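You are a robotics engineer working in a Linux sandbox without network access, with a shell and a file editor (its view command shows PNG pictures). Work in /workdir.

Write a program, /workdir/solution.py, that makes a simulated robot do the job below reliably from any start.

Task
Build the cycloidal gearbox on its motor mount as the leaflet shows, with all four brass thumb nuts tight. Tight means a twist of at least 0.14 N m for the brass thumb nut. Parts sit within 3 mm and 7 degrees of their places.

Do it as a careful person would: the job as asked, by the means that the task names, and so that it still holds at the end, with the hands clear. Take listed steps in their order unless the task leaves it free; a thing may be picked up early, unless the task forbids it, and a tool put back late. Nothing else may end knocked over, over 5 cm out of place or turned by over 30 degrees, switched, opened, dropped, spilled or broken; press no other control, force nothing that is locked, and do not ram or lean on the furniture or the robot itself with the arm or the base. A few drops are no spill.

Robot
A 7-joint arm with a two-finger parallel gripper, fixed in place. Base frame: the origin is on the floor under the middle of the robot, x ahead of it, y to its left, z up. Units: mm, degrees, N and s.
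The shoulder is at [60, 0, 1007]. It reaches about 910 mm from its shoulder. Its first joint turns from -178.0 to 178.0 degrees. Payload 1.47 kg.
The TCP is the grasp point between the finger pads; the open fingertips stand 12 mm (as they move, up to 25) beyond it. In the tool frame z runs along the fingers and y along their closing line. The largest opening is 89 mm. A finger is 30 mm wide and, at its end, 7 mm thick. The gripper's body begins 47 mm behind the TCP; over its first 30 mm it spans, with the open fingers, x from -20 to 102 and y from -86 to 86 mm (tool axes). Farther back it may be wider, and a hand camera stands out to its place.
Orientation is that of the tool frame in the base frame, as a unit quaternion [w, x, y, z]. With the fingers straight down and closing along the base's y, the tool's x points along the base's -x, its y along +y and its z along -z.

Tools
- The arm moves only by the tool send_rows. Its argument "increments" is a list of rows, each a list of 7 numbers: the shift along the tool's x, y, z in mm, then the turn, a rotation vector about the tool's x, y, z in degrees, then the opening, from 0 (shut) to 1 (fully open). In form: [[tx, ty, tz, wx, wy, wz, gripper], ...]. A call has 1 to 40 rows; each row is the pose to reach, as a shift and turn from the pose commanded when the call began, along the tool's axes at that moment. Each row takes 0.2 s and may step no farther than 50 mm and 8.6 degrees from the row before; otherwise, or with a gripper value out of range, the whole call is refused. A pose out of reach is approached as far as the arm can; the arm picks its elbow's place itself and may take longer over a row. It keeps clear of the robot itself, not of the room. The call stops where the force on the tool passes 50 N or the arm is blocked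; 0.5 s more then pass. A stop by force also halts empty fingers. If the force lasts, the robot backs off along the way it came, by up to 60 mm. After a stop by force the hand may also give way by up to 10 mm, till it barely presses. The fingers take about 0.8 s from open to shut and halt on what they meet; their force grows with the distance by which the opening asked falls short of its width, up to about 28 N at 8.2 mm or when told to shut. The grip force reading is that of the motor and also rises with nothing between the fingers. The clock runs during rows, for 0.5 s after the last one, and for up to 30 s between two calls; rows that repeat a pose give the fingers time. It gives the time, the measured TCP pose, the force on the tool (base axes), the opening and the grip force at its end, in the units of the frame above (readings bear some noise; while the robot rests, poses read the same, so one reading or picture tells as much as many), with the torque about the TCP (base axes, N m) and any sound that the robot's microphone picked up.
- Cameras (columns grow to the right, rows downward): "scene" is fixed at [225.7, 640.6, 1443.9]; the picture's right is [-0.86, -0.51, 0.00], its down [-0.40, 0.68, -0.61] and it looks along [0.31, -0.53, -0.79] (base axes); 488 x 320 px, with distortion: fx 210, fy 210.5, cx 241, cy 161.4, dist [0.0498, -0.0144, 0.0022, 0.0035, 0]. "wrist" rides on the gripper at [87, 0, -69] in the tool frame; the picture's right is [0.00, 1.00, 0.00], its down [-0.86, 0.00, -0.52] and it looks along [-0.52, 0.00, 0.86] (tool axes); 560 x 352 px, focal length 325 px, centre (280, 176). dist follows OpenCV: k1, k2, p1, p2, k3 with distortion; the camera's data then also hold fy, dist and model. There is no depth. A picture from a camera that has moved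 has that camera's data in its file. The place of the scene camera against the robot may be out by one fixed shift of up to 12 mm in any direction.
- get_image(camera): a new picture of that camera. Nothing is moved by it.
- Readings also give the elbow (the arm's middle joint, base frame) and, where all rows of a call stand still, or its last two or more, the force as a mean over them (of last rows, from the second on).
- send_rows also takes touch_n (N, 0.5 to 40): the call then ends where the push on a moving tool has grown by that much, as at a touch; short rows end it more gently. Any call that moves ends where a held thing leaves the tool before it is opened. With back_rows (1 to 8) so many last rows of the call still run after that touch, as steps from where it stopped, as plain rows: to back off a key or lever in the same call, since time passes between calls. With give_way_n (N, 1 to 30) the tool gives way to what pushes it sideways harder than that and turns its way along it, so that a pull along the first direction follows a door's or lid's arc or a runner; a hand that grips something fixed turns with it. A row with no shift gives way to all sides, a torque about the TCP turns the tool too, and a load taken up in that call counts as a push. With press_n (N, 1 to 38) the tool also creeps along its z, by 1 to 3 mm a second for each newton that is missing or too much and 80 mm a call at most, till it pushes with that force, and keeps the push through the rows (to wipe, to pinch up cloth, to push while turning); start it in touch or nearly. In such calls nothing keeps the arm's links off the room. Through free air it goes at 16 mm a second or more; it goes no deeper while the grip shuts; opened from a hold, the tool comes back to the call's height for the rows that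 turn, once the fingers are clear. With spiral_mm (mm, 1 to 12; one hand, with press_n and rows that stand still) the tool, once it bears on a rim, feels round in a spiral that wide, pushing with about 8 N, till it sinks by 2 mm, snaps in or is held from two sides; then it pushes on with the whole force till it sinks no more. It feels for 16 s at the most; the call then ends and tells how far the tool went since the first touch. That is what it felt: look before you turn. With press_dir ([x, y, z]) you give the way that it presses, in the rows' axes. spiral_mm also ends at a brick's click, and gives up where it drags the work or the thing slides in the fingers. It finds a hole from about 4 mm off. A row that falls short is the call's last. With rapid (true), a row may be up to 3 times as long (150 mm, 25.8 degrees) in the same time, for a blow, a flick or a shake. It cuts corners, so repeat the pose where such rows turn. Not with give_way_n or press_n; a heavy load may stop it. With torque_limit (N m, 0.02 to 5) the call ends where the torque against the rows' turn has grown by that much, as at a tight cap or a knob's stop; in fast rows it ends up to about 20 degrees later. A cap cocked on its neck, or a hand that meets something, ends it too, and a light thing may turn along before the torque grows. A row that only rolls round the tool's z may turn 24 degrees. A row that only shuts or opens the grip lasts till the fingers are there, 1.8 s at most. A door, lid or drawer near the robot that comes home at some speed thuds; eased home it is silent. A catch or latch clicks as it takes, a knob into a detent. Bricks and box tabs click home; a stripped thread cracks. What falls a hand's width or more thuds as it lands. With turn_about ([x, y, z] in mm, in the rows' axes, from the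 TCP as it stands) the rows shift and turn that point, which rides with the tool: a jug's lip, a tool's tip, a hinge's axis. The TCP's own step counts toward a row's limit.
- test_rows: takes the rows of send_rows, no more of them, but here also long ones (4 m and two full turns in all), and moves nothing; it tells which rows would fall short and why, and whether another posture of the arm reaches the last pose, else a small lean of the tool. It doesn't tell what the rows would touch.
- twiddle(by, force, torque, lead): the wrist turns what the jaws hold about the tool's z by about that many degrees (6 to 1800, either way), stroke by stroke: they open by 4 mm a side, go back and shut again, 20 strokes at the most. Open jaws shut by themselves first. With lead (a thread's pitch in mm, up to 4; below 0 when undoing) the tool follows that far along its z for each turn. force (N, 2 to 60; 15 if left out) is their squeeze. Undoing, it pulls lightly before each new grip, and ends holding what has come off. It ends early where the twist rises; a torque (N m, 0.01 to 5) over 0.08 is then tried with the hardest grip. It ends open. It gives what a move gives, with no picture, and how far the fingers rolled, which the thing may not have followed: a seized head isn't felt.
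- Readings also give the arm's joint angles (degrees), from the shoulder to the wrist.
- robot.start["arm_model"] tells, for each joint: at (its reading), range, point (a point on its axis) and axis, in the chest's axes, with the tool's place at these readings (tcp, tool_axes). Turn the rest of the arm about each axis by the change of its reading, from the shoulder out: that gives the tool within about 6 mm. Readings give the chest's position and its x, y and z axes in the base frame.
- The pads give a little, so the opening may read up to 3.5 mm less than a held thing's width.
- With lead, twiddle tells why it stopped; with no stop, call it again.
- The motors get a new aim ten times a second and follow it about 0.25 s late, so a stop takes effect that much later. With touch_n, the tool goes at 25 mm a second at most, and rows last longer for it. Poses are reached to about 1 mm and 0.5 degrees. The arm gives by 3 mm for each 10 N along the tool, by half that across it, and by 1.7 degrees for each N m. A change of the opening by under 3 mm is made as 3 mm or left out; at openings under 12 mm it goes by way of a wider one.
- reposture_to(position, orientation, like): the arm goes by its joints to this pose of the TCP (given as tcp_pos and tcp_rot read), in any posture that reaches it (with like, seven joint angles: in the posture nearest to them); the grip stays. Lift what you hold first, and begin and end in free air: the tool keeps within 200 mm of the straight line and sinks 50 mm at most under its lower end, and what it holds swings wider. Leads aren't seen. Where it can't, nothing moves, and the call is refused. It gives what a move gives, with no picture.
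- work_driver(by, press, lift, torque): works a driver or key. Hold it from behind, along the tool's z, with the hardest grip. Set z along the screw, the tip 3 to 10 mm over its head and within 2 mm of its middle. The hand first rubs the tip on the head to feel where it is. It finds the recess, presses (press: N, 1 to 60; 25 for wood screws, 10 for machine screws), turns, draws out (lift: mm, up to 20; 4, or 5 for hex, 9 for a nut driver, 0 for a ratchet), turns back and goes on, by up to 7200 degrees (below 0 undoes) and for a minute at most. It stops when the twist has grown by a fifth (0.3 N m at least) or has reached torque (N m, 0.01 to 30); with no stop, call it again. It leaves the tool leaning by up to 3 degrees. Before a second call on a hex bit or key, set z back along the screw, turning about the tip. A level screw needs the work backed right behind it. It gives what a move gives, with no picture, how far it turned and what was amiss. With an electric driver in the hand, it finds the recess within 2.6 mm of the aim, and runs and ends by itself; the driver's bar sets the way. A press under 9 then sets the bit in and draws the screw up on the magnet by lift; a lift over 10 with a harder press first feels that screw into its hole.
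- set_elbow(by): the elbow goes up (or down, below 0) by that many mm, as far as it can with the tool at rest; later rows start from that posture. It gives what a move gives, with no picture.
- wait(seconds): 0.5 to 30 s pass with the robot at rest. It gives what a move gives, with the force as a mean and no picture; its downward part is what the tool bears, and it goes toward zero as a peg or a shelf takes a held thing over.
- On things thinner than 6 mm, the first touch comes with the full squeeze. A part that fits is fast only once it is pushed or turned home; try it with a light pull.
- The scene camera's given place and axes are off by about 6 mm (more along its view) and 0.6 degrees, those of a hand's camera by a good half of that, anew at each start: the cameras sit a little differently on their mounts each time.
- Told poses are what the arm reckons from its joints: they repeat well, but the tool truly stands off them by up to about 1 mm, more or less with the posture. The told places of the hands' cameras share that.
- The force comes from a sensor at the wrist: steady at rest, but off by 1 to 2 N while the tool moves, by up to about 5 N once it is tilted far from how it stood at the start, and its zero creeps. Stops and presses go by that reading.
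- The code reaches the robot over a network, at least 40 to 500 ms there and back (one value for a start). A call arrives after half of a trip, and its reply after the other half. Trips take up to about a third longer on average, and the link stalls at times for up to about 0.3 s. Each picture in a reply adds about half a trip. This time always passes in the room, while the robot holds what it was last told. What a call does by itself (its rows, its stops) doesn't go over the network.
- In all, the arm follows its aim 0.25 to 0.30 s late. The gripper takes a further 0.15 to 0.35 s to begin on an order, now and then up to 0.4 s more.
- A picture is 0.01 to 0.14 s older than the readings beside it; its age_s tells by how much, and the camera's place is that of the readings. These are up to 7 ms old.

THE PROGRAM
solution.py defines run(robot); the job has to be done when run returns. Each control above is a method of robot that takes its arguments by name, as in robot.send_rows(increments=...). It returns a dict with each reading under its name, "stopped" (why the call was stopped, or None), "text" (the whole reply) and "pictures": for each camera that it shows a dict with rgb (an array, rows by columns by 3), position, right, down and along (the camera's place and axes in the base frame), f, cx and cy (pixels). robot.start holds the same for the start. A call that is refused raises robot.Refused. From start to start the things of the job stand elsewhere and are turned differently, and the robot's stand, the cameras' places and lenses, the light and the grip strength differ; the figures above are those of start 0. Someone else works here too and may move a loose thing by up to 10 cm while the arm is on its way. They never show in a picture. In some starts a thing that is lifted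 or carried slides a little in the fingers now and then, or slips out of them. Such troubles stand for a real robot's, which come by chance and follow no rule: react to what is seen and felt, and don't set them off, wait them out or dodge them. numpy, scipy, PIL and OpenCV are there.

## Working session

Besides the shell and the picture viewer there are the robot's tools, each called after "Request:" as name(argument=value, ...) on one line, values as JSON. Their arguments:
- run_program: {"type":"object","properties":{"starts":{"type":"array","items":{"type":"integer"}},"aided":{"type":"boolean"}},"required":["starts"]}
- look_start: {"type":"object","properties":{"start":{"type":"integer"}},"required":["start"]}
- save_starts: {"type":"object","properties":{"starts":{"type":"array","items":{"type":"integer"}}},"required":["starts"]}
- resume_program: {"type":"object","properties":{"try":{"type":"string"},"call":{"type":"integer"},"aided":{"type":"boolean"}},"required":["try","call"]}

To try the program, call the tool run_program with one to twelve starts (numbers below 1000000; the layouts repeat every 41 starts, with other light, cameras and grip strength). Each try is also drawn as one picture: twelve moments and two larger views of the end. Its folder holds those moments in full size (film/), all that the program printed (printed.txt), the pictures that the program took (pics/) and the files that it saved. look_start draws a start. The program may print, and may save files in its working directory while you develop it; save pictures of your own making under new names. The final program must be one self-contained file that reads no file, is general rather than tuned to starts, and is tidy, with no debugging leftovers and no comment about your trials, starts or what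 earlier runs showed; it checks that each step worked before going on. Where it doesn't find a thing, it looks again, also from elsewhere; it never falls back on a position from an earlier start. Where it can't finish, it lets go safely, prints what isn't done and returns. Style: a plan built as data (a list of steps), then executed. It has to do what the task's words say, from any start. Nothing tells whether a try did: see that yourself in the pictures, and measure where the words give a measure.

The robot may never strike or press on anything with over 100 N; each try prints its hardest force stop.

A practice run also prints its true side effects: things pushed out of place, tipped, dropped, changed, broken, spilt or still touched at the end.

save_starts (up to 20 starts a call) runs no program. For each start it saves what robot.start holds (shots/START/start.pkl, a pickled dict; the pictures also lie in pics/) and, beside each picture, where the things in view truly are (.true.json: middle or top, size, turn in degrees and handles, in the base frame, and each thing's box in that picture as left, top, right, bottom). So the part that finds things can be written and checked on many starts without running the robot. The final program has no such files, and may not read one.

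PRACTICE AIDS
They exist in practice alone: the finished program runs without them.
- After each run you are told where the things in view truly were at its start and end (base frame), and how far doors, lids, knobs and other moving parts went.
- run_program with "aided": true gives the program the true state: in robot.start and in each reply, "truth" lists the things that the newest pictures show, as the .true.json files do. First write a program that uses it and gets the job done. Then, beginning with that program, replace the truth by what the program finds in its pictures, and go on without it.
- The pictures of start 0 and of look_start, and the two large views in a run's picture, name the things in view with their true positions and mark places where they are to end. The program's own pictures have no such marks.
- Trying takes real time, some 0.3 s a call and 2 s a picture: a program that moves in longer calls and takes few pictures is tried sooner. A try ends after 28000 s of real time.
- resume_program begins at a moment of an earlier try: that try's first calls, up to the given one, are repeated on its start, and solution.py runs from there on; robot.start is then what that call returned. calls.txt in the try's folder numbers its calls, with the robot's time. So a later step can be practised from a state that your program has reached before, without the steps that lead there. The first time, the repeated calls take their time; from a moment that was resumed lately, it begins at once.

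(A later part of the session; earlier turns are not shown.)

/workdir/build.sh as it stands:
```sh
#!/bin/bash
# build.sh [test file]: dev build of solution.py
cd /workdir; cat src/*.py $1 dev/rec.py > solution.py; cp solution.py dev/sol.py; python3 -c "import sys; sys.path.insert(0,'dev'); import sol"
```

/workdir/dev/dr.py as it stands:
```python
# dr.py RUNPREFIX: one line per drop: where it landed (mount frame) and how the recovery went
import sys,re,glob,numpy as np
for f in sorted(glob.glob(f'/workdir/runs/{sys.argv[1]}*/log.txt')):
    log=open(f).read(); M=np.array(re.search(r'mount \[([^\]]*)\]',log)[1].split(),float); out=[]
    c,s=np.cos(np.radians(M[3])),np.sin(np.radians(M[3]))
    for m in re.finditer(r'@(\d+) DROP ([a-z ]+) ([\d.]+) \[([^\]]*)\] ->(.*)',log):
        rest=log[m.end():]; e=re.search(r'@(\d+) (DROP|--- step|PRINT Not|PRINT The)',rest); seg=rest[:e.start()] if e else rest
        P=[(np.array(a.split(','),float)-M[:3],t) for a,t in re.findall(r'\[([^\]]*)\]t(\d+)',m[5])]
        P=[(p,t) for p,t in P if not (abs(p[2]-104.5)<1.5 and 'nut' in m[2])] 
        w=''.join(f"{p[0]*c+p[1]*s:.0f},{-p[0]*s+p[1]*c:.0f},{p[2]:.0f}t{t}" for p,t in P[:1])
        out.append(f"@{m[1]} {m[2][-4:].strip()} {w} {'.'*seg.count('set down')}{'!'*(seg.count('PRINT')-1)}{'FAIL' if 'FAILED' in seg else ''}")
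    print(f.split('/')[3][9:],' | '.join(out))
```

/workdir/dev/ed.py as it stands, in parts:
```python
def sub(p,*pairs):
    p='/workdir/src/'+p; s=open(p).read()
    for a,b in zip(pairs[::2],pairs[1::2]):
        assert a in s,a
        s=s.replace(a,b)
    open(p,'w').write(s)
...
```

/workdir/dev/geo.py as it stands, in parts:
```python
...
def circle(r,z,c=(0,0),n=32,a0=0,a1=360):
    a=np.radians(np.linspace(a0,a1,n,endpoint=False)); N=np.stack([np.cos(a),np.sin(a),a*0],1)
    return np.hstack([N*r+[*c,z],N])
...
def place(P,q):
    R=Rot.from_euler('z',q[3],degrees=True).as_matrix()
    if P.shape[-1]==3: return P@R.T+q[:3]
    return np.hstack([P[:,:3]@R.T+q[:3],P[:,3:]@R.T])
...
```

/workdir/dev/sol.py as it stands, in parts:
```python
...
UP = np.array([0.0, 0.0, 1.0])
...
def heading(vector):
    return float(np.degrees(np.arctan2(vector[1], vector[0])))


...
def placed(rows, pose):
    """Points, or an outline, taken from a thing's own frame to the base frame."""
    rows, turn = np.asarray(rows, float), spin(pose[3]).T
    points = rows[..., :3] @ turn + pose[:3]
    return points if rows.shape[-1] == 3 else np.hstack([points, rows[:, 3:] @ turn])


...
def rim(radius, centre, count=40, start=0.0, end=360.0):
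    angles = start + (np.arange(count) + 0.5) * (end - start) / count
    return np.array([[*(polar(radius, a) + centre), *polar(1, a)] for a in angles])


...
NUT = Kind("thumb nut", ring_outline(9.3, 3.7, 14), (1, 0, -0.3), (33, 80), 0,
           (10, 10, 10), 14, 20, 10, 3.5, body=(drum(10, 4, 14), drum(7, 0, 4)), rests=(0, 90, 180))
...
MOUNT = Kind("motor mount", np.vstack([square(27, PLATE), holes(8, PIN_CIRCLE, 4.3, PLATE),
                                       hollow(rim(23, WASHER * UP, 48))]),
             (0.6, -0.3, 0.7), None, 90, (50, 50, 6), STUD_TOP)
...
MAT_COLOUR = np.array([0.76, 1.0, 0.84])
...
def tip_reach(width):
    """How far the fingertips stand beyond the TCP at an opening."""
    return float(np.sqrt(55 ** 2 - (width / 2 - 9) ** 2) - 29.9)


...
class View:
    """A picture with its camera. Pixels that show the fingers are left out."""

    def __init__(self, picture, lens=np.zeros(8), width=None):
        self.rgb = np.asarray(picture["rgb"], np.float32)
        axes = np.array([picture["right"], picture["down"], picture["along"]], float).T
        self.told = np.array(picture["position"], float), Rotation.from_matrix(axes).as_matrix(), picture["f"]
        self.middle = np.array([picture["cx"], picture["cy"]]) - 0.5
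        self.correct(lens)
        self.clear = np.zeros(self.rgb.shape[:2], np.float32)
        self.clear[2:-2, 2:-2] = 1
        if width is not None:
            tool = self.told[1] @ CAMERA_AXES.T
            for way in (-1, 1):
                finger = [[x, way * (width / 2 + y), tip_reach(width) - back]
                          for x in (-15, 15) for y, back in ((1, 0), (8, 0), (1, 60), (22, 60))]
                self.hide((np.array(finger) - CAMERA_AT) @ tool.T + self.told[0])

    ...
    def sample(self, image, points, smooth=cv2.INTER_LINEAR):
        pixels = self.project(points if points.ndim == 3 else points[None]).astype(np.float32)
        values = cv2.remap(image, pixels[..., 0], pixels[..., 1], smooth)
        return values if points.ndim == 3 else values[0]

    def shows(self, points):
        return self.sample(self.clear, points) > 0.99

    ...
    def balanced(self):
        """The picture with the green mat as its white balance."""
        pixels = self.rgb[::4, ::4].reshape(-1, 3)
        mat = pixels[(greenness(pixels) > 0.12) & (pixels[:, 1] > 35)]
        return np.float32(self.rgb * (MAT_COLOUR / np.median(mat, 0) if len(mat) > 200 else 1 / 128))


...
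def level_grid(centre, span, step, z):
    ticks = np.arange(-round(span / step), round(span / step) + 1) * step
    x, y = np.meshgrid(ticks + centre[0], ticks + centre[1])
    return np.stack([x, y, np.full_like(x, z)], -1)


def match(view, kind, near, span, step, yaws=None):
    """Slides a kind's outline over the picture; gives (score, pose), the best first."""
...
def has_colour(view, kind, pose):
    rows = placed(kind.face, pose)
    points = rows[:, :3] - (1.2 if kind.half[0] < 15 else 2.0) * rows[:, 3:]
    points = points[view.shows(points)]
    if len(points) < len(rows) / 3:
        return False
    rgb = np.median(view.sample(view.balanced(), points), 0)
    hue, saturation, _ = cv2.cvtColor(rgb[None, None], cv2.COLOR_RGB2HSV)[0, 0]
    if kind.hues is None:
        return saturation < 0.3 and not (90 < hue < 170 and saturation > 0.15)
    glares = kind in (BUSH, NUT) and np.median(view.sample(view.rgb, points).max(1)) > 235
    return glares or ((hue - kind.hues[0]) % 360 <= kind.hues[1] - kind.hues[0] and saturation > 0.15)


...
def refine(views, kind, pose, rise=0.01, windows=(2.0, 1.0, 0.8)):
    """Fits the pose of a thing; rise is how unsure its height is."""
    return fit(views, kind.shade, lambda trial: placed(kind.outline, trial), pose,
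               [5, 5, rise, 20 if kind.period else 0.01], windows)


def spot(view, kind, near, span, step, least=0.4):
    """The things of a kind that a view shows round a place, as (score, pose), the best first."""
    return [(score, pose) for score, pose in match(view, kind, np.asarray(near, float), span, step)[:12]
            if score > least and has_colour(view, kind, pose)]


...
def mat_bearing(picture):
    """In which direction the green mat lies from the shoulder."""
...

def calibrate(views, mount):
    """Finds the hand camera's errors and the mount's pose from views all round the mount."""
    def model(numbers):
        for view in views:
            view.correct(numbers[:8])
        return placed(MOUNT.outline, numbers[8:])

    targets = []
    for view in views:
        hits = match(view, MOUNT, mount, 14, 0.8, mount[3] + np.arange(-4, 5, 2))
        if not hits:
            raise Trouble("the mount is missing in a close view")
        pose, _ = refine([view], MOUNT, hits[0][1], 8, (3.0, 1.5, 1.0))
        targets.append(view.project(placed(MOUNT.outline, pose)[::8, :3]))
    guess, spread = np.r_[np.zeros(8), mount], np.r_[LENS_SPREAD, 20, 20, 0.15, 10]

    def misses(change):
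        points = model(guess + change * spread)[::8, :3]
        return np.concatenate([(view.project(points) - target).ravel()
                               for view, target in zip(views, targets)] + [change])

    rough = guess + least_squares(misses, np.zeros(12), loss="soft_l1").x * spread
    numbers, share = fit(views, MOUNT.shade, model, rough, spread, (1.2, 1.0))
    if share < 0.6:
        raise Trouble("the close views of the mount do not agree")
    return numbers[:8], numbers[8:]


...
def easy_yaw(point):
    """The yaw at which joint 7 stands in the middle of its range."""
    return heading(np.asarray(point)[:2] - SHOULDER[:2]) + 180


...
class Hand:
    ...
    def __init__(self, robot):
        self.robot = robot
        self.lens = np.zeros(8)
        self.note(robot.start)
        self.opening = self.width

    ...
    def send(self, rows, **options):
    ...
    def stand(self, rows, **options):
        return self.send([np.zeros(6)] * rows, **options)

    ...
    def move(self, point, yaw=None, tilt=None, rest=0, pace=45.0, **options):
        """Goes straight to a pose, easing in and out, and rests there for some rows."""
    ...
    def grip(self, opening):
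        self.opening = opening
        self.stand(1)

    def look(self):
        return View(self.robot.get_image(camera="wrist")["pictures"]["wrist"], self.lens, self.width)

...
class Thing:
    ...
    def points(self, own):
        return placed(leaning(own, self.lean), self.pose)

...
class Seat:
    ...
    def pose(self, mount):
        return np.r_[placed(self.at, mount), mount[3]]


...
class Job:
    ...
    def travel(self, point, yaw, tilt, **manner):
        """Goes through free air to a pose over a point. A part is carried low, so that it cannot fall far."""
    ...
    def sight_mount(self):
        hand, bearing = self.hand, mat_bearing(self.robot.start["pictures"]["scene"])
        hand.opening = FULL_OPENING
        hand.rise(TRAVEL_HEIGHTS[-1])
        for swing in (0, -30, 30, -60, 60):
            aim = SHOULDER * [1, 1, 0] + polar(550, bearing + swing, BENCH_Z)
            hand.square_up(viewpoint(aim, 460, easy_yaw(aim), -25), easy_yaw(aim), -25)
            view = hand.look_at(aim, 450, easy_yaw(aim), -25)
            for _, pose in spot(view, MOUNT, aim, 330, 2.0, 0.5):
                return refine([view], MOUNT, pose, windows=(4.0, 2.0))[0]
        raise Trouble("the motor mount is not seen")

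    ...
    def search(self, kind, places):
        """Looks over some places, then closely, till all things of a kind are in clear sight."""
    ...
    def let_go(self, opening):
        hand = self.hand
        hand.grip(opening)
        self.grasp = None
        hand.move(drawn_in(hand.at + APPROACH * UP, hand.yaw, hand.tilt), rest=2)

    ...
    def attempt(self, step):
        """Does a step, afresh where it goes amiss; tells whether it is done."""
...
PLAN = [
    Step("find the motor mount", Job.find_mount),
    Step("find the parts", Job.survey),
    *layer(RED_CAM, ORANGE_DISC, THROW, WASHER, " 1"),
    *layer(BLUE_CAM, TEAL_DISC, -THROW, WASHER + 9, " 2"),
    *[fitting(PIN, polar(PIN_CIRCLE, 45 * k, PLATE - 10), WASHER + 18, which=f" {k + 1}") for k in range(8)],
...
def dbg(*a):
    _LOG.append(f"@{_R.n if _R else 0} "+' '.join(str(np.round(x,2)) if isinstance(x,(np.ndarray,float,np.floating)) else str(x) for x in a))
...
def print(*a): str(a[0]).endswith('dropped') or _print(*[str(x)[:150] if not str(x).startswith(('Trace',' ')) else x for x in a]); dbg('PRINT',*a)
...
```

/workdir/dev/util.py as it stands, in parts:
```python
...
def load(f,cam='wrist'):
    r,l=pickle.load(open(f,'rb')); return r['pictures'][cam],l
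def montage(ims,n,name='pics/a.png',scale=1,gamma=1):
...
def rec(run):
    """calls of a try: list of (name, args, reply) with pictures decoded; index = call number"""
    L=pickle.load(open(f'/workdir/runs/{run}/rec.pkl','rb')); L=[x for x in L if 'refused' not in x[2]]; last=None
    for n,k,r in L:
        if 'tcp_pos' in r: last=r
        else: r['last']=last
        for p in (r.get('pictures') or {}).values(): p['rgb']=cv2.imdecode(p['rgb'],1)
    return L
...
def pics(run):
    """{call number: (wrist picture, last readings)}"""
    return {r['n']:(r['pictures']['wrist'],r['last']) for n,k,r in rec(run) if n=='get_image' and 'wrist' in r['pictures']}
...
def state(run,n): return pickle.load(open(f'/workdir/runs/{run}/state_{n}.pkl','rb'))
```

Request:
save_starts(starts=[1086,1087,1088,1089,1090,1091,1092,1093,1094,1095,1096,1097,1098,1099,1100,1101,1102,1103,1104,1105])

```text
shots/1086: start.pkl, pics/000_scene.true.json, pics/000_wrist.true.json
shots/1087: start.pkl, pics/000_scene.true.json, pics/000_wrist.true.json
shots/1088: start.pkl, pics/000_scene.true.json, pics/000_wrist.true.json
shots/1089: start.pkl, pics/000_scene.true.json, pics/000_wrist.true.json
shots/1090: start.pkl, pics/000_scene.true.json, pics/000_wrist.true.json
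shots/1091: start.pkl, pics/000_scene.true.json, pics/000_wrist.true.json
shots/1092: start.pkl, pics/000_scene.true.json, pics/000_wrist.true.json
shots/1093: start.pkl, pics/000_scene.true.json, pics/000_wrist.true.json
shots/1094: start.pkl, pics/000_scene.true.json, pics/000_wrist.true.json
shots/1095: start.pkl, pics/000_scene.true.json, pics/000_wrist.true.json
shots/1096: start.pkl, pics/000_scene.true.json, pics/000_wrist.true.json
shots/1097: start.pkl, pics/000_scene.true.json, pics/000_wrist.true.json
shots/1098: start.pkl, pics/000_scene.true.json, pics/000_wrist.true.json
shots/1099: start.pkl, pics/000_scene.true.json, pics/000_wrist.true.json
shots/1100: start.pkl, pics/000_scene.true.json, pics/000_wrist.true.json
shots/1101: start.pkl, pics/000_scene.true.json, pics/000_wrist.true.json
shots/1102: start.pkl, pics/000_scene.true.json, pics/000_wrist.true.json
shots/1103: start.pkl, pics/000_scene.true.json, pics/000_wrist.true.json
shots/1104: start.pkl, pics/000_scene.true.json, pics/000_wrist.true.json
shots/1105: start.pkl, pics/000_scene.true.json, pics/000_wrist.true.json
```

```bash
cd /workdir && cat > /tmp/a.py <<'EOF'
import sys,re,os; sys.path.insert(0,'/workdir/dev')
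from util import *
import sol as S
R=[]
def im(d,c='wrist'): return cv2.imread(f'/workdir/{d}/pics/000_{c}.png')[:,:,::-1].astype(np.float32)
D=[f'shots/{s}' for s in os.listdir('/workdir/shots')]
for d in D:
    a=im(d); f=np.vstack([a[305:345,65:115].reshape(-1,3),a[305:345,445:495].reshape(-1,3)]).mean(0)
    g=a.mean(2); noise=np.median(np.abs(g-cv2.GaussianBlur(g,(0,0),1.5)))
    s1=np.percentile(np.hypot(*np.gradient(g)),99.7)/np.percentile(np.hypot(*np.gradient(cv2.GaussianBlur(g,(0,0),2))),99.7)
    R.append((int(d.split('/')[1]),f[0]/f[1],f[2]/f[1],np.median(g),noise,s1))
R=np.array(R)
for i,n in enumerate(['R/G','B/G','bright','noise','sharp'],1):
    o=R[np.argsort(R[:,i])]; print(n,[(int(r[0]),round(float(r[i]),2)) for r in o[:5]],'med',np.median(R[:,i]).round(2),[(int(r[0]),round(float(r[i]),2)) for r in o[-6:]])
EOF
python3 /tmp/a.py
```

```text
R/G [(8, 0.85), (1075, 0.86), (0, 0.88), (1077, 0.9), (1063, 0.91)] med 1.01 [(1046, 1.09), (36, 1.1), (1053, 1.12), (1056, 1.14), (11, 1.18), (37, 1.4)]
B/G [(37, 0.74), (1056, 0.85), (1072, 0.85), (1047, 0.86), (1101, 0.87)] med 0.94 [(1061, 1.0), (1104, 1.0), (5, 1.01), (1025, 1.02), (27, 1.03), (1088, 1.04)]
bright [(1032, 57.0), (27, 63.67), (24, 70.0), (1087, 71.0), (1077, 71.67)] med 93.5 [(1068, 116.33), (1043, 118.33), (1098, 125.0), (12, 126.0), (5, 126.33), (1038, 139.67)]
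noise [(1042, 0.53), (1026, 0.54), (1036, 0.56), (1030, 0.56), (3, 0.57)] med 0.93 [(1097, 1.68), (1102, 1.72), (1071, 1.72), (18, 1.73), (1056, 1.9), (1094, 2.0)]
sharp [(1085, 2.04), (1032, 2.15), (1059, 2.17), (1046, 2.17), (3, 2.18)] med 3.02 [(36, 4.12), (1073, 4.2), (26, 4.22), (1093, 4.31), (16, 4.34), (1040, 4.52)]
```

```bash
cd /workdir && cat > /tmp/e1.py <<'EOF'
import sys; sys.path.insert(0,'/workdir/dev')
from ed import *
sub('20_vision.py',
'''    def __init__(self, picture, lens=np.zeros(8), width=None):
        self.rgb = np.asarray(picture["rgb"], np.float32)
''','''    def __init__(self, picture, lens=np.zeros(8), width=None, gains=np.ones(3)):
        self.raw = np.float32(picture["rgb"])
        self.rgb = self.raw * np.float32(gains)
''',
'np.median(view.sample(view.rgb, points).max(1)) > 235','np.median(view.sample(view.raw, points).max(1)) > 235',
'''def calibrate(views''','''def colour_gains(view, mount):
    """The gains that take the colour cast out of a camera, by the mat round the mount."""
    ring = np.vstack([rim(radius, mount[:3], 60)[:, :3] for radius in (90, 110, 130, 150)])
    mat = np.median(view.sample(view.raw, ring[view.shows(ring)]), 0)
    return MAT_COLOUR * mat[1] / mat


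def calibrate(views''')
sub('30_arm.py','self.lens = np.zeros(8)','self.lens, self.gains = np.zeros(8), np.ones(3)','self.lens, self.width)','self.lens, self.width, self.gains)')
sub('50_job.py','''            for _, pose in spot(view, MOUNT, aim, 330, 2.0, 0.5):
                return refine([view], MOUNT, pose, windows=(4.0, 2.0))[0]
''','''            for score, pose in match(view, MOUNT, aim, 330, 2.0)[:1]:
                dbg("sight", score)
                if score > 0.5:
                    hand.gains = colour_gains(view, pose)
                    return refine([view], MOUNT, pose, windows=(4.0, 2.0))[0]
''')
EOF
python3 /tmp/e1.py && ./build.sh && cat > /tmp/a.py <<'EOF'
import sys,re,os; sys.path.insert(0,'/workdir/dev')
from util import *
import sol as S
done=pickle.load(open('/tmp/cols.pkl','rb')); out=[]
for st,(_,_,_,run) in done.items():
    L=pickle.load(open(f'/workdir/runs/{run}/rec.pkl','rb')); p=[r for n,k,r in L if n=='get_image'][0]['pictures']['wrist']; p['rgb']=cv2.imdecode(p['rgb'],1)
    v=S.View(p,width=88.8); mid=v.place+v.axes[:,2]*(740-v.place[2])/v.axes[2,2]
    h=S.match(v,S.MOUNT,mid,330,2.0); out.append((round(float(h[0][0]),2),round(float(h[1][0]),2) if len(h)>1 else 0,st))
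print(sorted(out)[:10], max(o[1] for o in out))
# mat bearing on all shots against the true mount bearing (by layout)
e=[]
for s in os.listdir('/workdir/shots'):
    st=pickle.load(open(f'/workdir/shots/{s}/start.pkl','rb')); lay=int(s)%41
    run=[v[3] for k,v in done.items() if k%41==lay]
    if not run: continue
    m=re.search(r'mount \[([^\]]*)\]',open(f'/workdir/runs/{run[0]}/log.txt').read()); M=np.array(m[1].split(),float) if m else np.array([414,342,740,45.7])
    e.append(round(S.mat_bearing(st['pictures']['scene'])-S.heading(M[:3]-S.SHOULDER)))
print(sorted(e)[:8],sorted(e)[-8:])
EOF
python3 /tmp/a.py
```

```text
[(0.83, 0.22, 29), (0.83, 0.28, 35), (0.84, 0.23, 8), (0.85, 0.22, 28), (0.85, 0.23, 37), (0.85, 0.23, 49), (0.85, 0.24, 11), (0.85, 0.27, 24), (0.85, 0.29, 32), (0.86, 0.21, 45)] 0.33
[-7, -7, -5, -5, -5, -5, -5, -5] [2, 3, 3, 3, 4, 5, 5, 6]
```

```bash
cd /workdir && python3 - <<'EOF'
s=open('dev/t_slip2.py').read()
i=s.index('SEED=2')
s=s[:i]+'''SEED=3; NEAR=None
DROPS={3:1,4:1,5:1,15:1,16:2,17:2,18:1,19:2}; SKIP=(20,21)
ATTEMPTS=6
def twist_check(job,seat):
    h=job.hand; p=seat.pose(job.bench.mount)[:3]+(NUT.tips+tip_reach(NUT.width))*UP
    job.travel(p,easy_yaw(p),0); h.grip(32); h.move(p+40*UP); h.move(p,touch_n=4); h.grip(0); out=[]; y=h.yaw
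    m0=h.stand(3)['moment'][2]
    for k in range(7):
        r=h.send([[0,0,0,0,0,0.4]]*3); out.append((round(y-h.yaw,1),round(r['moment'][2]-m0,2)))
    dbg('TWIST',out); job.let_go(32)
def run(robot):
    job=Job(robot)
    for step in PLAN:
        if not job.attempt(step): print('FAILED',step.what); break
    else: twist_check(job,PLAN[18].arguments[0])
    print('The end')
'''
open('dev/t_slip2.py','w').write(s)
EOF
./build.sh dev/t_slip2.py
```

```text
(no output)
```

Request:
run_program(starts=[37,1032,1094,1056,1085,1038,1040,1075], aided=true)

```text
start 37: the program ran to its end; ended at 1810 s after 893 calls; force stops 0; side effects: none; picture: runs/038_start37/film.png
truly, at the start (base frame, mm): red cam middle [330.0, 290.0, 744.0], turned -164.0 degrees; bronze bush middle [267.0, 310.0, 744.0], turned -109.0 degrees; orange lobed disc middle [392.0, 180.0, 744.0], turned 117.0 degrees; bronze bush middle [606.0, 146.0, 744.0], turned -149.0 degrees; teal lobed disc middle [479.0, 431.0, 744.0], turned -22.0 degrees; steel ring pin middle [325.0, 507.0, 768.0], turned -41.0 degrees; steel ring pin middle [347.0, 488.0, 768.0], turned -41.0 degrees; steel ring pin middle [370.0, 468.0, 768.0], turned -41.0 degrees; steel ring pin middle [393.0, 448.0, 768.0], turned -41.0 degrees; steel ring pin middle [346.0, 531.0, 768.0], turned -41.0 degrees; steel ring pin middle [368.0, 512.0, 768.0], turned -41.0 degrees; steel ring pin middle [391.0, 492.0, 768.0], turned -41.0 degrees; steel ring pin middle [414.0, 472.0, 768.0], turned -41.0 degrees; dark output flange middle [513.0, 185.0, 766.0], turned -103.0 degrees; square gearbox cover middle [237.0, 442.0, 752.0], turned 129.0 degrees; brass thumb nut middle [284.0, 661.0, 747.0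], turned 68.0 degrees
truly, at the end (base frame, mm): orange lobed disc middle [417.0, 343.0, 806.0], turned 160.0 degrees; teal lobed disc middle [413.0, 346.0, 815.0], turned -20.0 degrees; steel ring pin middle [392.0, 322.0, 813.0], turned -85.0 degrees; steel ring pin middle [392.0, 367.0, 813.0], turned -128.0 degrees; dark output flange middle [415.0, 344.0, 830.0], turned 58.0 degrees; square gearbox cover middle [226.0, 386.0, 752.0], turned 0.0 degrees; brass thumb nut middle [284.0, 661.0, 747.0], turned 68.0 degrees; brass thumb nut middle [425.0, 536.0, 747.0], turned 166.0 degrees; brass thumb nut middle [266.0, 561.0, 747.0], turned -80.0 degrees; brass thumb nut middle [368.0, 254.0, 747.0], turned -152.0 degrees; wooden pin block middle [370.0, 490.0, 750.0], turned -41.0 degrees
fit bronze bush 2: the fingers hold nothing
solution.py:198: RuntimeWarning: invalid value encountered in sqrt
  return float(np.sqrt(55 ** 2 - (width / 2 - 9) ** 2) - 29.9)
fit cover: the hand cannot get at the cover
fit cover: the hand cannot get at the cover
fit cover: the hand cannot get at the cover
fit cover: the hand cannot get at the cover
fit cover: the hand cannot get at the cover
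FAILED fit cover
The end
real s 1041 cpu 130

start 1032: the program ran to its end; ended at 2949 s after 1354 calls; force stops 0; side effects: none; picture: runs/038_start1032/film.png
truly, at the start (base frame, mm): bronze bush middle [764.0, 322.0, 744.0], turned -34.0 degrees; orange lobed disc middle [684.0, 297.0, 744.0], turned 122.0 degrees; bronze bush middle [590.0, 202.0, 744.0], turned 91.0 degrees; teal lobed disc middle [626.0, 128.0, 744.0], turned 18.0 degrees; steel ring pin middle [446.0, 528.0, 768.0], turned -60.0 degrees; steel ring pin middle [461.0, 502.0, 768.0], turned -60.0 degrees; steel ring pin middle [476.0, 476.0, 768.0], turned -60.0 degrees; steel ring pin middle [491.0, 450.0, 768.0], turned -60.0 degrees; steel ring pin middle [489.0, 518.0, 768.0], turned -60.0 degrees; steel ring pin middle [504.0, 492.0, 768.0], turned -60.0 degrees; steel ring pin middle [519.0, 466.0, 768.0], turned -60.0 degrees; dark output flange middle [682.0, 510.0, 766.0], turned -128.0 degrees; square gearbox cover middle [460.0, 319.0, 752.0], turned 102.0 degrees; brass thumb nut middle [354.0, 521.0, 747.0], turned -111.0 degrees; brass thumb nut middle [288.0, 505.0, 747.0], turned -153.0 degrees; brass thumb nut middle [380.0, 392.0, 747.0], turned -171.0 degrees
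truly, at the end (base frame, mm): steel ring pin middle [592.0, 348.0, 813.0], turned 97.0 degrees; steel ring pin middle [569.0, 402.0, 813.0], turned -127.0 degrees; steel ring pin middle [592.0, 412.0, 813.0], turned -99.0 degrees; steel ring pin middle [614.0, 402.0, 813.0], turned -82.0 degrees; steel ring pin middle [624.0, 380.0, 813.0], turned -29.0 degrees; steel ring pin middle [615.0, 357.0, 813.0], turned -135.0 degrees; dark output flange middle [592.0, 380.0, 830.0], turned 161.0 degrees; square gearbox cover middle [591.0, 380.0, 840.0], turned -45.0 degrees; brass thumb nut middle [548.0, 450.0, 750.0], turned 14.0 degrees; brass thumb nut middle [648.0, 380.0, 845.0], turned 162.0 degrees; brass thumb nut middle [535.0, 380.0, 845.0], turned 157.0 degrees; brass thumb nut middle [482.0, 275.0, 747.0], turned 36.0 degrees; wooden pin block middle [482.0, 497.0, 750.0], turned -60.0 degrees; gearbox leaflet middle [753.0, 646.0, 873.0], turned -46.0 degrees; purple stepper driver middle [990.0, 163.0, 751.0], turned -41.0 degrees
fit bronze bush 1: the fingers hold nothing
fit ring pin 2: the fingers hold nothing
fit output flange: the fingers hold nothing
fit output flange: the fingers hold nothing
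screw on thumb nut 2: the hand met something on its way to the thumb nut
screw on thumb nut 2: the hand cannot get at the thumb nut
screw on thumb nut 2: the hand met something on its way to the thumb nut
The end
real s 1823 cpu 153

start 1094: the program ran to its end; ended at 2802 s after 1188 calls; force stops 0; side effects: none; picture: runs/038_start1094/film.png
truly, at the start (base frame, mm): red cam middle [540.0, 227.0, 744.0], turned 128.0 degrees; bronze bush middle [548.0, -29.0, 744.0], turned -48.0 degrees; orange lobed disc middle [449.0, 98.0, 744.0], turned -146.0 degrees; blue cam middle [391.0, 202.0, 744.0], turned -68.0 degrees; bronze bush middle [503.0, 142.0, 744.0], turned 140.0 degrees; teal lobed disc middle [554.0, 346.0, 744.0], turned 29.0 degrees; steel ring pin middle [350.0, 501.0, 768.0], turned -22.0 degrees; steel ring pin middle [378.0, 490.0, 768.0], turned -22.0 degrees; steel ring pin middle [406.0, 479.0, 768.0], turned -22.0 degrees; steel ring pin middle [334.0, 542.0, 768.0], turned -22.0 degrees; steel ring pin middle [362.0, 531.0, 768.0], turned -22.0 degrees; steel ring pin middle [390.0, 520.0, 768.0], turned -22.0 degrees; steel ring pin middle [417.0, 509.0, 768.0], turned -22.0 degrees; dark output flange middle [646.0, 135.0, 766.0], turned -146.0 degrees; square gearbox cover middle [231.0, 437.0, 752.0], turned 74.0 degrees; brass thumb nut middle [523.0, 421.0, 747.0], turned -148.0 degrees
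truly, at the end (base frame, mm): 
solution.py:198: RuntimeWarning: invalid value encountered in sqrt
  return float(np.sqrt(55 ** 2 - (width / 2 - 9) ** 2) - 29.9)
fit cover: the hand cannot get at the cover
fit cover: the hand met something on its way to the cover
fit cover: the hand met something on its way to the cover
The end
real s 1722 cpu 153

start 1056: the program ran to its end; ended at 4522 s after 2265 calls; force stops 0; side effects: none; picture: runs/038_start1056/film.png
truly, at the start (base frame, mm): bronze bush middle [662.0, -101.0, 744.0], turned 41.0 degrees; orange lobed disc middle [377.0, 53.0, 744.0], turned -153.0 degrees; blue cam middle [367.0, -103.0, 744.0], turned 93.0 degrees; bronze bush middle [649.0, -296.0, 744.0], turned 11.0 degrees; teal lobed disc middle [478.0, -228.0, 744.0], turned -138.0 degrees; steel ring pin middle [599.0, 308.0, 768.0], turned -70.0 degrees; steel ring pin middle [609.0, 279.0, 768.0], turned -70.0 degrees; steel ring pin middle [619.0, 251.0, 768.0], turned -70.0 degrees; steel ring pin middle [629.0, 223.0, 768.0], turned -70.0 degrees; steel ring pin middle [629.0, 318.0, 768.0], turned -70.0 degrees; steel ring pin middle [639.0, 290.0, 768.0], turned -70.0 degrees; steel ring pin middle [649.0, 262.0, 768.0], turned -70.0 degrees; dark output flange middle [609.0, -193.0, 766.0], turned -5.0 degrees; square gearbox cover middle [416.0, 302.0, 752.0], turned -164.0 degrees; brass thumb nut middle [455.0, 144.0, 747.0], turned -19.0 degrees; brass thumb nut middle [382.0, 149.0, 747.0], turned 169.0 degrees
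truly, at the end (base frame, mm): orange lobed disc middle [537.0, 48.0, 806.0], turned 64.0 degrees; blue cam middle [537.0, 52.0, 815.0], turned -93.0 degrees; bronze bush middle [537.0, 52.0, 815.0], turned 43.0 degrees; teal lobed disc middle [538.0, 53.0, 815.0], turned -115.0 degrees; steel ring pin middle [514.0, 28.0, 813.0], turned 166.0 degrees; steel ring pin middle [505.0, 50.0, 813.0], turned -125.0 degrees; steel ring pin middle [514.0, 73.0, 813.0], turned -126.0 degrees; steel ring pin middle [537.0, 82.0, 813.0], turned -171.0 degrees; steel ring pin middle [560.0, 73.0, 813.0], turned -142.0 degrees; steel ring pin middle [570.0, 51.0, 813.0], turned -125.0 degrees; steel ring pin middle [560.0, 27.0, 813.0], turned -128.0 degrees; steel ring pin middle [537.0, 18.0, 813.0], turned -180.0 degrees; dark output flange middle [524.0, -12.0, 763.0], turned 16.0 degrees; square gearbox cover middle [416.0, 302.0, 752.0], turned -164.0 degrees; brass thumb nut middle [455.0, 144.0, 747.0], turned -19.0 degrees; brass thumb nut middle [382.0, 149.0, 747.0], turned 169.0 degrees
fit red cam: the fingers hold nothing
fit output flange: no loose output flange is found
fit output flange: no loose output flange is found
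fit output flange: no loose output flange is found
fit output flange: no loose output flange is found
FAILED fit output flange
The end
real s 2831 cpu 612

start 1085: the program ran to its end; ended at 2856 s after 1292 calls; force stops 0; side effects: none; picture: runs/038_start1085/film.png
truly, at the start (base frame, mm): red cam middle [481.0, -358.0, 744.0], turned 84.0 degrees; bronze bush middle [601.0, -92.0, 744.0], turned 159.0 degrees; orange lobed disc middle [390.0, -300.0, 744.0], turned -11.0 degrees; bronze bush middle [626.0, -363.0, 744.0], turned 33.0 degrees; teal lobed disc middle [484.0, -287.0, 744.0], turned 144.0 degrees; steel ring pin middle [574.0, 169.0, 768.0], turned -106.0 degrees; steel ring pin middle [566.0, 141.0, 768.0], turned -106.0 degrees; steel ring pin middle [557.0, 112.0, 768.0], turned -106.0 degrees; steel ring pin middle [549.0, 83.0, 768.0], turned -106.0 degrees; steel ring pin middle [605.0, 160.0, 768.0], turned -106.0 degrees; steel ring pin middle [596.0, 132.0, 768.0], turned -106.0 degrees; steel ring pin middle [588.0, 103.0, 768.0], turned -106.0 degrees; steel ring pin middle [580.0, 74.0, 768.0], turned -106.0 degrees; dark output flange middle [573.0, -273.0, 766.0], turned -89.0 degrees; square gearbox cover middle [402.0, 133.0, 752.0], turned -175.0 degrees; brass thumb nut middle [434.0, -15.0, 747.0], turned 45.0 degrees
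truly, at the end (base frame, mm): steel ring pin middle [464.0, -122.0, 813.0], turned 71.0 degrees; steel ring pin middle [487.0, -68.0, 813.0], turned -178.0 degrees; steel ring pin middle [510.0, -77.0, 813.0], turned -144.0 degrees; steel ring pin middle [519.0, -100.0, 813.0], turned -126.0 degrees; steel ring pin middle [510.0, -123.0, 813.0], turned -110.0 degrees; steel ring pin middle [487.0, -132.0, 813.0], turned -171.0 degrees; dark output flange middle [487.0, -99.0, 830.0], turned 169.0 degrees; square gearbox cover middle [488.0, -99.0, 840.0], turned 90.0 degrees; brass thumb nut middle [527.0, -140.0, 845.0], turned -91.0 degrees; brass thumb nut middle [403.0, -161.0, 747.0], turned 154.0 degrees; brass thumb nut middle [469.0, -277.0, 747.0], turned 47.0 degrees; brass thumb nut middle [447.0, -60.0, 845.0], turned -144.0 degrees; gearbox leaflet middle [769.0, -34.0, 873.0], turned -95.0 degrees; wooden pin block middle [577.0, 122.0, 750.0], turned -106.0 degrees; black relay middle [535.0, -545.0, 757.0], turned 2.0 degrees; purple stepper driver middle [615.0, -535.0, 751.0], turned -86.0 degrees
fit orange disc: the fingers hold nothing
fit ring pin 2: the fingers hold nothing
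fit ring pin 7: the fingers hold nothing
screw on thumb nut 1: the fingers hold nothing
The end
real s 1743 cpu 159

start 1038: the program ran to its end; ended at 1529 s after 867 calls; force stops 0; side effects: none; picture: runs/038_start1038/film.png
truly, at the start (base frame, mm): red cam middle [772.0, -121.0, 744.0], turned 166.0 degrees; bronze bush middle [570.0, -96.0, 744.0], turned 70.0 degrees; orange lobed disc middle [448.0, -263.0, 744.0], turned 89.0 degrees; blue cam middle [539.0, -231.0, 744.0], turned -113.0 degrees; bronze bush middle [764.0, -387.0, 744.0], turned -35.0 degrees; teal lobed disc middle [512.0, -504.0, 744.0], turned 91.0 degrees; steel ring pin middle [620.0, 140.0, 768.0], turned -81.0 degrees; steel ring pin middle [624.0, 111.0, 768.0], turned -81.0 degrees; steel ring pin middle [629.0, 81.0, 768.0], turned -81.0 degrees; steel ring pin middle [634.0, 51.0, 768.0], turned -81.0 degrees; steel ring pin middle [652.0, 145.0, 768.0], turned -81.0 degrees; steel ring pin middle [656.0, 116.0, 768.0], turned -81.0 degrees; steel ring pin middle [661.0, 86.0, 768.0], turned -81.0 degrees; steel ring pin middle [665.0, 56.0, 768.0], turned -81.0 degrees; dark output flange middle [555.0, -397.0, 766.0], turned 152.0 degrees; square gearbox cover middle [465.0, -118.0, 752.0], turned -35.0 degrees
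truly, at the end (base frame, mm): bronze bush middle [570.0, -96.0, 744.0], turned 70.0 degrees; orange lobed disc middle [448.0, -263.0, 744.0], turned 89.0 degrees; steel ring pin middle [620.0, 140.0, 768.0], turned -81.0 degrees; steel ring pin middle [624.0, 111.0, 768.0], turned -81.0 degrees; steel ring pin middle [629.0, 81.0, 768.0], turned -81.0 degrees; steel ring pin middle [634.0, 51.0, 768.0], turned -81.0 degrees; steel ring pin middle [652.0, 145.0, 768.0], turned -81.0 degrees; steel ring pin middle [656.0, 116.0, 768.0], turned -81.0 degrees; steel ring pin middle [661.0, 86.0, 768.0], turned -81.0 degrees; steel ring pin middle [665.0, 56.0, 768.0], turned -81.0 degrees; square gearbox cover middle [465.0, -118.0, 752.0], turned -35.0 degrees; brass thumb nut middle [650.0, -42.0, 747.0], turned 91.0 degrees; brass thumb nut middle [491.0, 33.0, 747.0], turned -75.0 degrees; brass thumb nut middle [773.0, -65.0, 747.0], turned 81.0 degrees; wooden pin block middle [643.0, 98.0, 750.0], turned -81.0 degrees
fit red cam: no loose red cam is found
fit red cam: no loose red cam is found
fit red cam: no loose red cam is found
fit red cam: no loose red cam is found
fit red cam: no loose red cam is found
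fit red cam: no loose red cam is found
FAILED fit red cam
The end
real s 768 cpu 125

start 1040: the program ran to its end; ended at 1865 s after 825 calls; force stops 0; side effects: none; picture: runs/038_start1040/film.png
truly, at the start (base frame, mm): red cam middle [367.0, 154.0, 744.0], turned -155.0 degrees; bronze bush middle [496.0, 351.0, 744.0], turned 122.0 degrees; orange lobed disc middle [495.0, 232.0, 744.0], turned 75.0 degrees; blue cam middle [422.0, 263.0, 744.0], turned -112.0 degrees; bronze bush middle [463.0, 103.0, 744.0], turned 129.0 degrees; teal lobed disc middle [559.0, 143.0, 744.0], turned -51.0 degrees; dark output flange middle [597.0, 358.0, 766.0], turned -56.0 degrees; square gearbox cover middle [176.0, 383.0, 752.0], turned -142.0 degrees
truly, at the end (base frame, mm): steel ring pin middle [380.0, 348.0, 813.0], turned -13.0 degrees; steel ring pin middle [357.0, 402.0, 813.0], turned 37.0 degrees; steel ring pin middle [380.0, 412.0, 813.0], turned -90.0 degrees; steel ring pin middle [402.0, 402.0, 813.0], turned -80.0 degrees; steel ring pin middle [412.0, 380.0, 813.0], turned 80.0 degrees; steel ring pin middle [402.0, 357.0, 813.0], turned 36.0 degrees; dark output flange middle [379.0, 380.0, 830.0], turned -47.0 degrees; square gearbox cover middle [380.0, 380.0, 840.0], turned 135.0 degrees; brass thumb nut middle [210.0, 411.0, 747.0], turned 120.0 degrees; brass thumb nut middle [436.0, 380.0, 845.0], turned 88.0 degrees; brass thumb nut middle [323.0, 380.0, 845.0], turned 40.0 degrees; gearbox leaflet middle [656.0, 550.0, 873.0], turned -44.0 degrees; wooden pin block middle [307.0, 616.0, 750.0], turned -22.0 degrees; black relay middle [728.0, 99.0, 757.0], turned 47.0 degrees; purple stepper driver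 middle [778.0, 163.0, 751.0], turned -41.0 degrees
fit cover: the fingers hold nothing
The end
real s 1127 cpu 83

start 1075: the program ran to its end; ended at 2676 s after 1406 calls; force stops 0; side effects: none; picture: runs/038_start1075/film.png
truly, at the start (base frame, mm): orange lobed disc middle [704.0, 173.0, 744.0], turned -179.0 degrees; blue cam middle [526.0, 218.0, 744.0], turned 174.0 degrees; teal lobed disc middle [521.0, 17.0, 744.0], turned -41.0 degrees; steel ring pin middle [317.0, 501.0, 768.0], turned -21.0 degrees; steel ring pin middle [345.0, 491.0, 768.0], turned -21.0 degrees; steel ring pin middle [373.0, 480.0, 768.0], turned -21.0 degrees; steel ring pin middle [401.0, 469.0, 768.0], turned -21.0 degrees; steel ring pin middle [328.0, 531.0, 768.0], turned -21.0 degrees; steel ring pin middle [356.0, 520.0, 768.0], turned -21.0 degrees; steel ring pin middle [384.0, 510.0, 768.0], turned -21.0 degrees; steel ring pin middle [412.0, 499.0, 768.0], turned -21.0 degrees; dark output flange middle [648.0, 242.0, 766.0], turned -50.0 degrees; square gearbox cover middle [359.0, 286.0, 752.0], turned 158.0 degrees; brass thumb nut middle [504.0, 511.0, 747.0], turned -143.0 degrees; brass thumb nut middle [282.0, 350.0, 747.0], turned 24.0 degrees; brass thumb nut middle [556.0, 182.0, 747.0], turned 60.0 degrees
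truly, at the end (base frame, mm): bronze bush middle [485.0, 346.0, 815.0], turned 2.0 degrees; orange lobed disc middle [488.0, 344.0, 806.0], turned -148.0 degrees; blue cam middle [485.0, 346.0, 815.0], turned -45.0 degrees; teal lobed disc middle [484.0, 347.0, 815.0], turned -19.0 degrees; steel ring pin middle [486.0, 312.0, 813.0], turned -153.0 degrees; steel ring pin middle [463.0, 322.0, 813.0], turned 80.0 degrees; steel ring pin middle [454.0, 344.0, 813.0], turned 82.0 degrees; steel ring pin middle [463.0, 367.0, 813.0], turned 36.0 degrees; steel ring pin middle [486.0, 377.0, 813.0], turned -90.0 degrees; steel ring pin middle [508.0, 367.0, 813.0], turned 80.0 degrees; steel ring pin middle [518.0, 344.0, 813.0], turned 81.0 degrees; steel ring pin middle [509.0, 322.0, 813.0], turned 35.0 degrees; dark output flange middle [507.0, 262.0, 763.0], turned -120.0 degrees; square gearbox cover middle [359.0, 286.0, 752.0], turned 158.0 degrees; brass thumb nut middle [504.0, 511.0, 747.0], turned -143.0 degrees; brass thumb nut middle [282.0, 350.0, 747.0], turned 24.0 degrees
fit output flange: the hand cannot get at the output flange
fit output flange: the hand cannot get at the output flange
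fit output flange: the hand cannot get at the output flange
fit output flange: the hand cannot get at the output flange
fit output flange: no loose output flange is found
FAILED fit output flange
The end
real s 1580 cpu 310
```

```bash
cd /workdir; python3 dev/dr.py 034; grep -h TWIST runs/034*/log.txt
```

```text
grep: runs/034*/log.txt: No such file or directory
```

```bash
cd /workdir && python3 dev/dr.py 038; grep -h TWIST runs/038*/log.txt; grep -v "^   #" runs/038_start1038/log.txt | cut -c1-170 | head -24; cat dev/last.py; for r in 37 1094; do awk '/step 17 /,0' runs/038_start$r/log.txt | grep -v "^   #" | cut -c1-170 | head -22; done
```

```text
1032 @100 bush 63,-168,4t0 ! | @164 disc 117,9,4t0  | @233 cam 46,-121,4t0  | @591 pin -236,28,4t90 .. | @796 ange  ! | @869 ange  .. | @1000 over  . | @1052 over 2,-119,12t0  | @1124 nut -4,-152,7t0  | @1164 nut -81,19,10t90 !!! | @1318 nut -41,-40,111t0 
1038 
1040 @68 bush 75,51,7t15  | @103 disc 122,-9,4t180  | @155 cam 118,-77,4t0  | @475 pin -270,92,24t90 . | @580 ange -0,1,90t0  | @594 over -149,-140,12t0  | @622 over -149,-141,12t0 ! | @717 nut -142,-97,7t0  | @790 nut -40,-39,111t0 
1056 @96 bush 99,82,4t0  | @147 disc -0,-125,4t0  | @209 cam 75,-84,4t0  | @481 pin   | @555 ange 224,-74,21t115 . | @652 ange 63,-14,23t105 !!!!!FAIL
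1075 @69 bush 100,-170,5t0  | @103 disc 125,17,5t0  | @162 cam 14,-7,76t0 . | @487 pin   | @576 ange 72,-43,24t104 !!!!!!FAIL
1085 @73 bush -10,111,4t0  | @120 disc 157,-78,4t0 ! | @199 cam 1,-116,4t0  | @584 pin -114,36,4t90 . | @698 ange 69,94,21t115 . | @784 ange 182,42,26t180 .. | @916 over -170,-63,12t0  | @954 over -138,-54,19t9 . | @1053 nut -38,-73,7t0 .. | @1200 nut 177,-19,7t180  | @1234 nut -119,106,7t0 
1094 @73 bush 126,-29,4t0  | @107 disc 105,-106,4t0  | @162 cam 33,-121,4t0  | @438 pin -100,30,4t90 . | @556 ange 142,-23,21t115 .. | @671 ange 175,-7,26t180 .. | @806 over -116,-27,20t9 .!!! | @938 over  . | @1033 nut   | @1074 nut   | @1117 nut  
37 @74 bush -80,-128,4t0  | @112 disc 2,3,73t17 . | @205 cam 27,-31,64t180 . | @567 pin   | @640 ange 122,-28,26t0  | @683 ange 56,87,21t115 . | @794 over -164,-104,12t180 !!!!!!FAIL
@1352 TWIST [(0.5, 0.1), (0.6, 0.04), (1.2, 0.0), (1.6, 0.05), (1.8, 0.06), (2.1, 0.06), (2.6, 0.08)]
@823 TWIST [(0.3, -0.02), (0.7, 0.03), (1.1, 0.02), (1.5, 0.01), (1.9, 0.07), (2.2, 0.07), (2.6, 0.04)]
@1290 TWIST [(0.3, 0.07), (0.7, 0.08), (1.0, 0.03), (1.3, 0.08), (1.7, 0.11), (2.1, 0.05), (2.4, 0.05)]
@1186 TWIST [(0.5, 0.06), (1.0, 0.06), (1.1, 0.02), (1.6, 0.06), (1.9, 0.12), (2.3, 0.11), (2.8, 0.14)]
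@0 --- step 0 find the motor mount
@4 sight 0.87
@24 lens [ 0.38 -1.83 -2.49 -0.06  0.24  0.05  0.45 -0.24] mount [ 638.12 -149.26  741.38  270.14] 1.01
@24 --- step 1 find the parts
@37 === state 37 done 2
@37 --- step 2 fit red cam
@37 search []
@173 search []
@173 PRINT fit red cam: no loose red cam is found
@173 search []
@310 search []
@310 PRINT fit red cam: no loose red cam is found
@310 search []
@453 search []
@453 PRINT fit red cam: no loose red cam is found
@453 search []
@590 search []
@590 PRINT fit red cam: no loose red cam is found
@590 search []
@733 search []
@733 PRINT fit red cam: no loose red cam is found
@733 search []
@867 search []
@867 PRINT fit red cam: no loose red cam is found
# last.py RUN word a b ... : crops of the pictures between calls a..b round the true place of a part (nearest pictures)
import sys; sys.path.insert(0,'/workdir/dev')
from util import *; import sol as S
ims=[]
for arg in sys.argv[1:]:
    run,pt,a,b=arg.split(':'); L=rec(run); lens=pickle.load(open(sorted(glob.glob(f'/workdir/runs/{run}/state_3?.pkl'))[0],'rb'))['lens']; c=np.array(pt.split(','),float)
    vs=[(r['n'],S.View(r['pictures']['wrist'],lens,88.8)) for n,k,r in L if n=='get_image' and int(a)<=r['n']<=int(b) and 'wrist' in r['pictures']]
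    for n,v in [x for x in vs if x[1].shows(c[None])[0]][:4]:
        im=overlay(v,[np.r_[c,0,0,0][None]],c,half=60,scale=2,gamma=0.8); cv2.putText(im,f"{run[9:]} #{n}",(2,12),0,0.45,(255,255,0)); ims.append(im)
montage(ims,6)
@779 --- step 17 fit cover
@779 search [('cover', 0.0, 236, 442, 751, 0.86)]
@785 look 0.87
@785 A Up [237.79 441.46 739.98  38.82]
@785 take [237.79 441.46 739.98  38.82] roll -19.25 tilt 0 0.0 True room 62.64 56 [ 0.    0.   36.27] 0
@794 DROP cover 0.0 [385.1 359.4 912.1] -> [226, 386, 752]t180
@794 PRINT fit cover: dropped
@800 felt nothing
@803 search [('cover', 0.0, 221, 384, 751, 0.84)]
@827 standing 0.0 None 0
@827 lying 0.87 [227.45 385.28 752.19] 0.0 180
@827 PRINT fit cover: the hand cannot get at the cover
@827 search [('cover', 180, 227, 385, 752, 1.0)]
@843 standing 0.54 [227.18 385.66 753.94  -0.25] 13.96
@843 lying 0.88 [227.88 385.71 752.19] 0.0 180
@843 PRINT fit cover: the hand cannot get at the cover
@843 search [('cover', 180, 227, 385, 752, 0.88)]
@859 standing 0.52 [226.97 385.55 754.23  -0.31] 14.25
@859 lying 0.9 [228.32 384.09 752.19] 0.0 180
@859 PRINT fit cover: the hand cannot get at the cover
@859 search [('cover', 180, 228, 384, 752, 0.76)]
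@875 standing 0.54 [227.   385.64 754.28  -0.24] 14.3
@791 --- step 17 fit cover
@791 search [('cover', 0.0, 231, 437, 752, 0.89)]
@797 look 0.89
@797 A Up [230.51 437.12 740.48  74.47]
@797 take [230.51 437.12 740.48  74.47] roll -4.22 tilt 0 0.0 True room 63.28 56 [ 0.    0.   36.27] 0
@806 DROP cover 0.0 [403.6 337.2 914.1] -> [349, 372, 760]t9
@806 PRINT fit cover: dropped
@812 felt nothing
@815 search [('cover', 0.0, 345, 372, 752, 0.83)]
@839 standing 0.59 [347.93 371.91 748.34  49.27] 7.86
@839 lying 0.8 [346.98 372.44 752.19] 50.0 180
@839 PRINT fit cover: the hand cannot get at the cover
@842 look 0.38
@842 search [('cover', 180, 346, 372, 752, 1.0)]
@857 standing 0.58 [348.02 371.95 748.01  49.41] 7.53
@857 lying 0.79 [348.39 372.44 752.19] 50.0 0
@861 look 0.67
@861 A Up [348.66 371.06 740.48  50.04]
@861 take [348.66 371.06 740.48  50.04] roll 57.92 tilt 0 0.0 True room 17.56 56 [ 0.    0.   36.27] 0
@863 PRINT fit cover: the hand met something on its way to the cover
@864 search [('cover', 0, 348, 371, 752, 0.88)]
@867 look 0.8
```

```bash
cd /workdir && cat > /tmp/a.py <<'EOF'
import sys; sys.path.insert(0,'/workdir/dev')
from util import *
import sol as S
def col(view,kind,pose):
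    rows=S.placed(kind.face,pose); points=rows[:,:3]-(1.2 if kind.half[0]<15 else 2.0)*rows[:,3:]; points=points[view.shows(points)]
    rgb=np.median(view.sample(view.balanced(),points),0); return cv2.cvtColor(rgb[None,None],cv2.COLOR_RGB2HSV)[0,0], np.median(view.sample(view.raw,points),0)
run='038_start1038'; P=pics(run); st=state(run,37); M=st['bench']['mount']
print([(t[0][:8],*map(int,t[1][:2]),round(float(t[2]),2)) for t in st['bench']['things']], st['bench']['leaflet'])
gains=S.colour_gains(S.View(P[4][0],width=88.8),M); print(gains)
c=np.array([772,-121,M[2]]); ims=[]
for n in sorted(P):
    if not 24<n<80: continue
    v=S.View(P[n][0],st['lens'],88.8,gains)
    if v.shows(c[None])[0]:
        h=S.match(v,S.RED_CAM,c,10,1.0)[:1]
        print(n,[(round(s,2),p[:2].round(),S.has_colour(v,S.RED_CAM,p),*col(v,S.RED_CAM,p)) for s,p in h]); ims.append(P[n][0]['rgb'])
b=st['bench']; m=np.dstack([b['mat']*200,b['seen']*100,b['mat']*0]).astype(np.uint8)
g=S.level_grid(M,600,4,740); i=np.unravel_index(np.linalg.norm(g[...,:2]-c[:2],axis=-1).argmin(),m.shape[:2]); cv2.circle(m,(int(i[1]),int(i[0])),3,(255,255,255),1)
montage([ims[0],m],2)
EOF
python3 /tmp/a.py
```

```text
[('teal dis', 514, -502, 0.88), ('bronze b', 766, -386, 0.88), ('cover', 467, -116, 0.87), ('thumb nu', 756, -191, 0.87), ('bronze b', 570, -95, 0.87), ('blue cam', 540, -230, 0.86), ('thumb nu', 492, 33, 0.82), ('thumb nu', 650, -40, 0.81), ('output f', 557, -395, 0.79), ('thumb nu', 773, -63, 0.77)] [862.118 -57.264 740.    266.   ]
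[0.881 1.    0.998]
29 [(np.float64(0.78), array([ 774., -119.]), np.False_, array([26.642,  0.156,  0.898], dtype=float32), array([252.844, 200.939, 189.056], dtype=float32))]
31 [(np.float64(0.74), array([ 774., -120.]), np.False_, array([165.756,   0.1  ,   1.226], dtype=float32), array([254.022, 252.529, 243.623], dtype=float32))]
33 [(np.float64(0.77), array([ 773., -120.]), np.False_, array([189.991,   0.055,   1.346], dtype=float32), array([249.485, 234.749, 232.352], dtype=float32))]
35 []
43 []
45 [(np.float64(0.74), array([ 774., -120.]), np.False_, array([160.599,   0.089,   1.22 ], dtype=float32), array([254.371, 250.088, 239.767], dtype=float32))]
47 [(np.float64(0.78), array([ 774., -119.]), np.False_, array([27.038,  0.157,  0.894], dtype=float32), array([253.003, 200.982, 188.392], dtype=float32))]
49 [(np.float64(0.73), array([ 773., -120.]), np.False_, array([182.947,   0.088,   1.341], dtype=float32), array([254.136, 248.333, 245.84 ], dtype=float32))]
```

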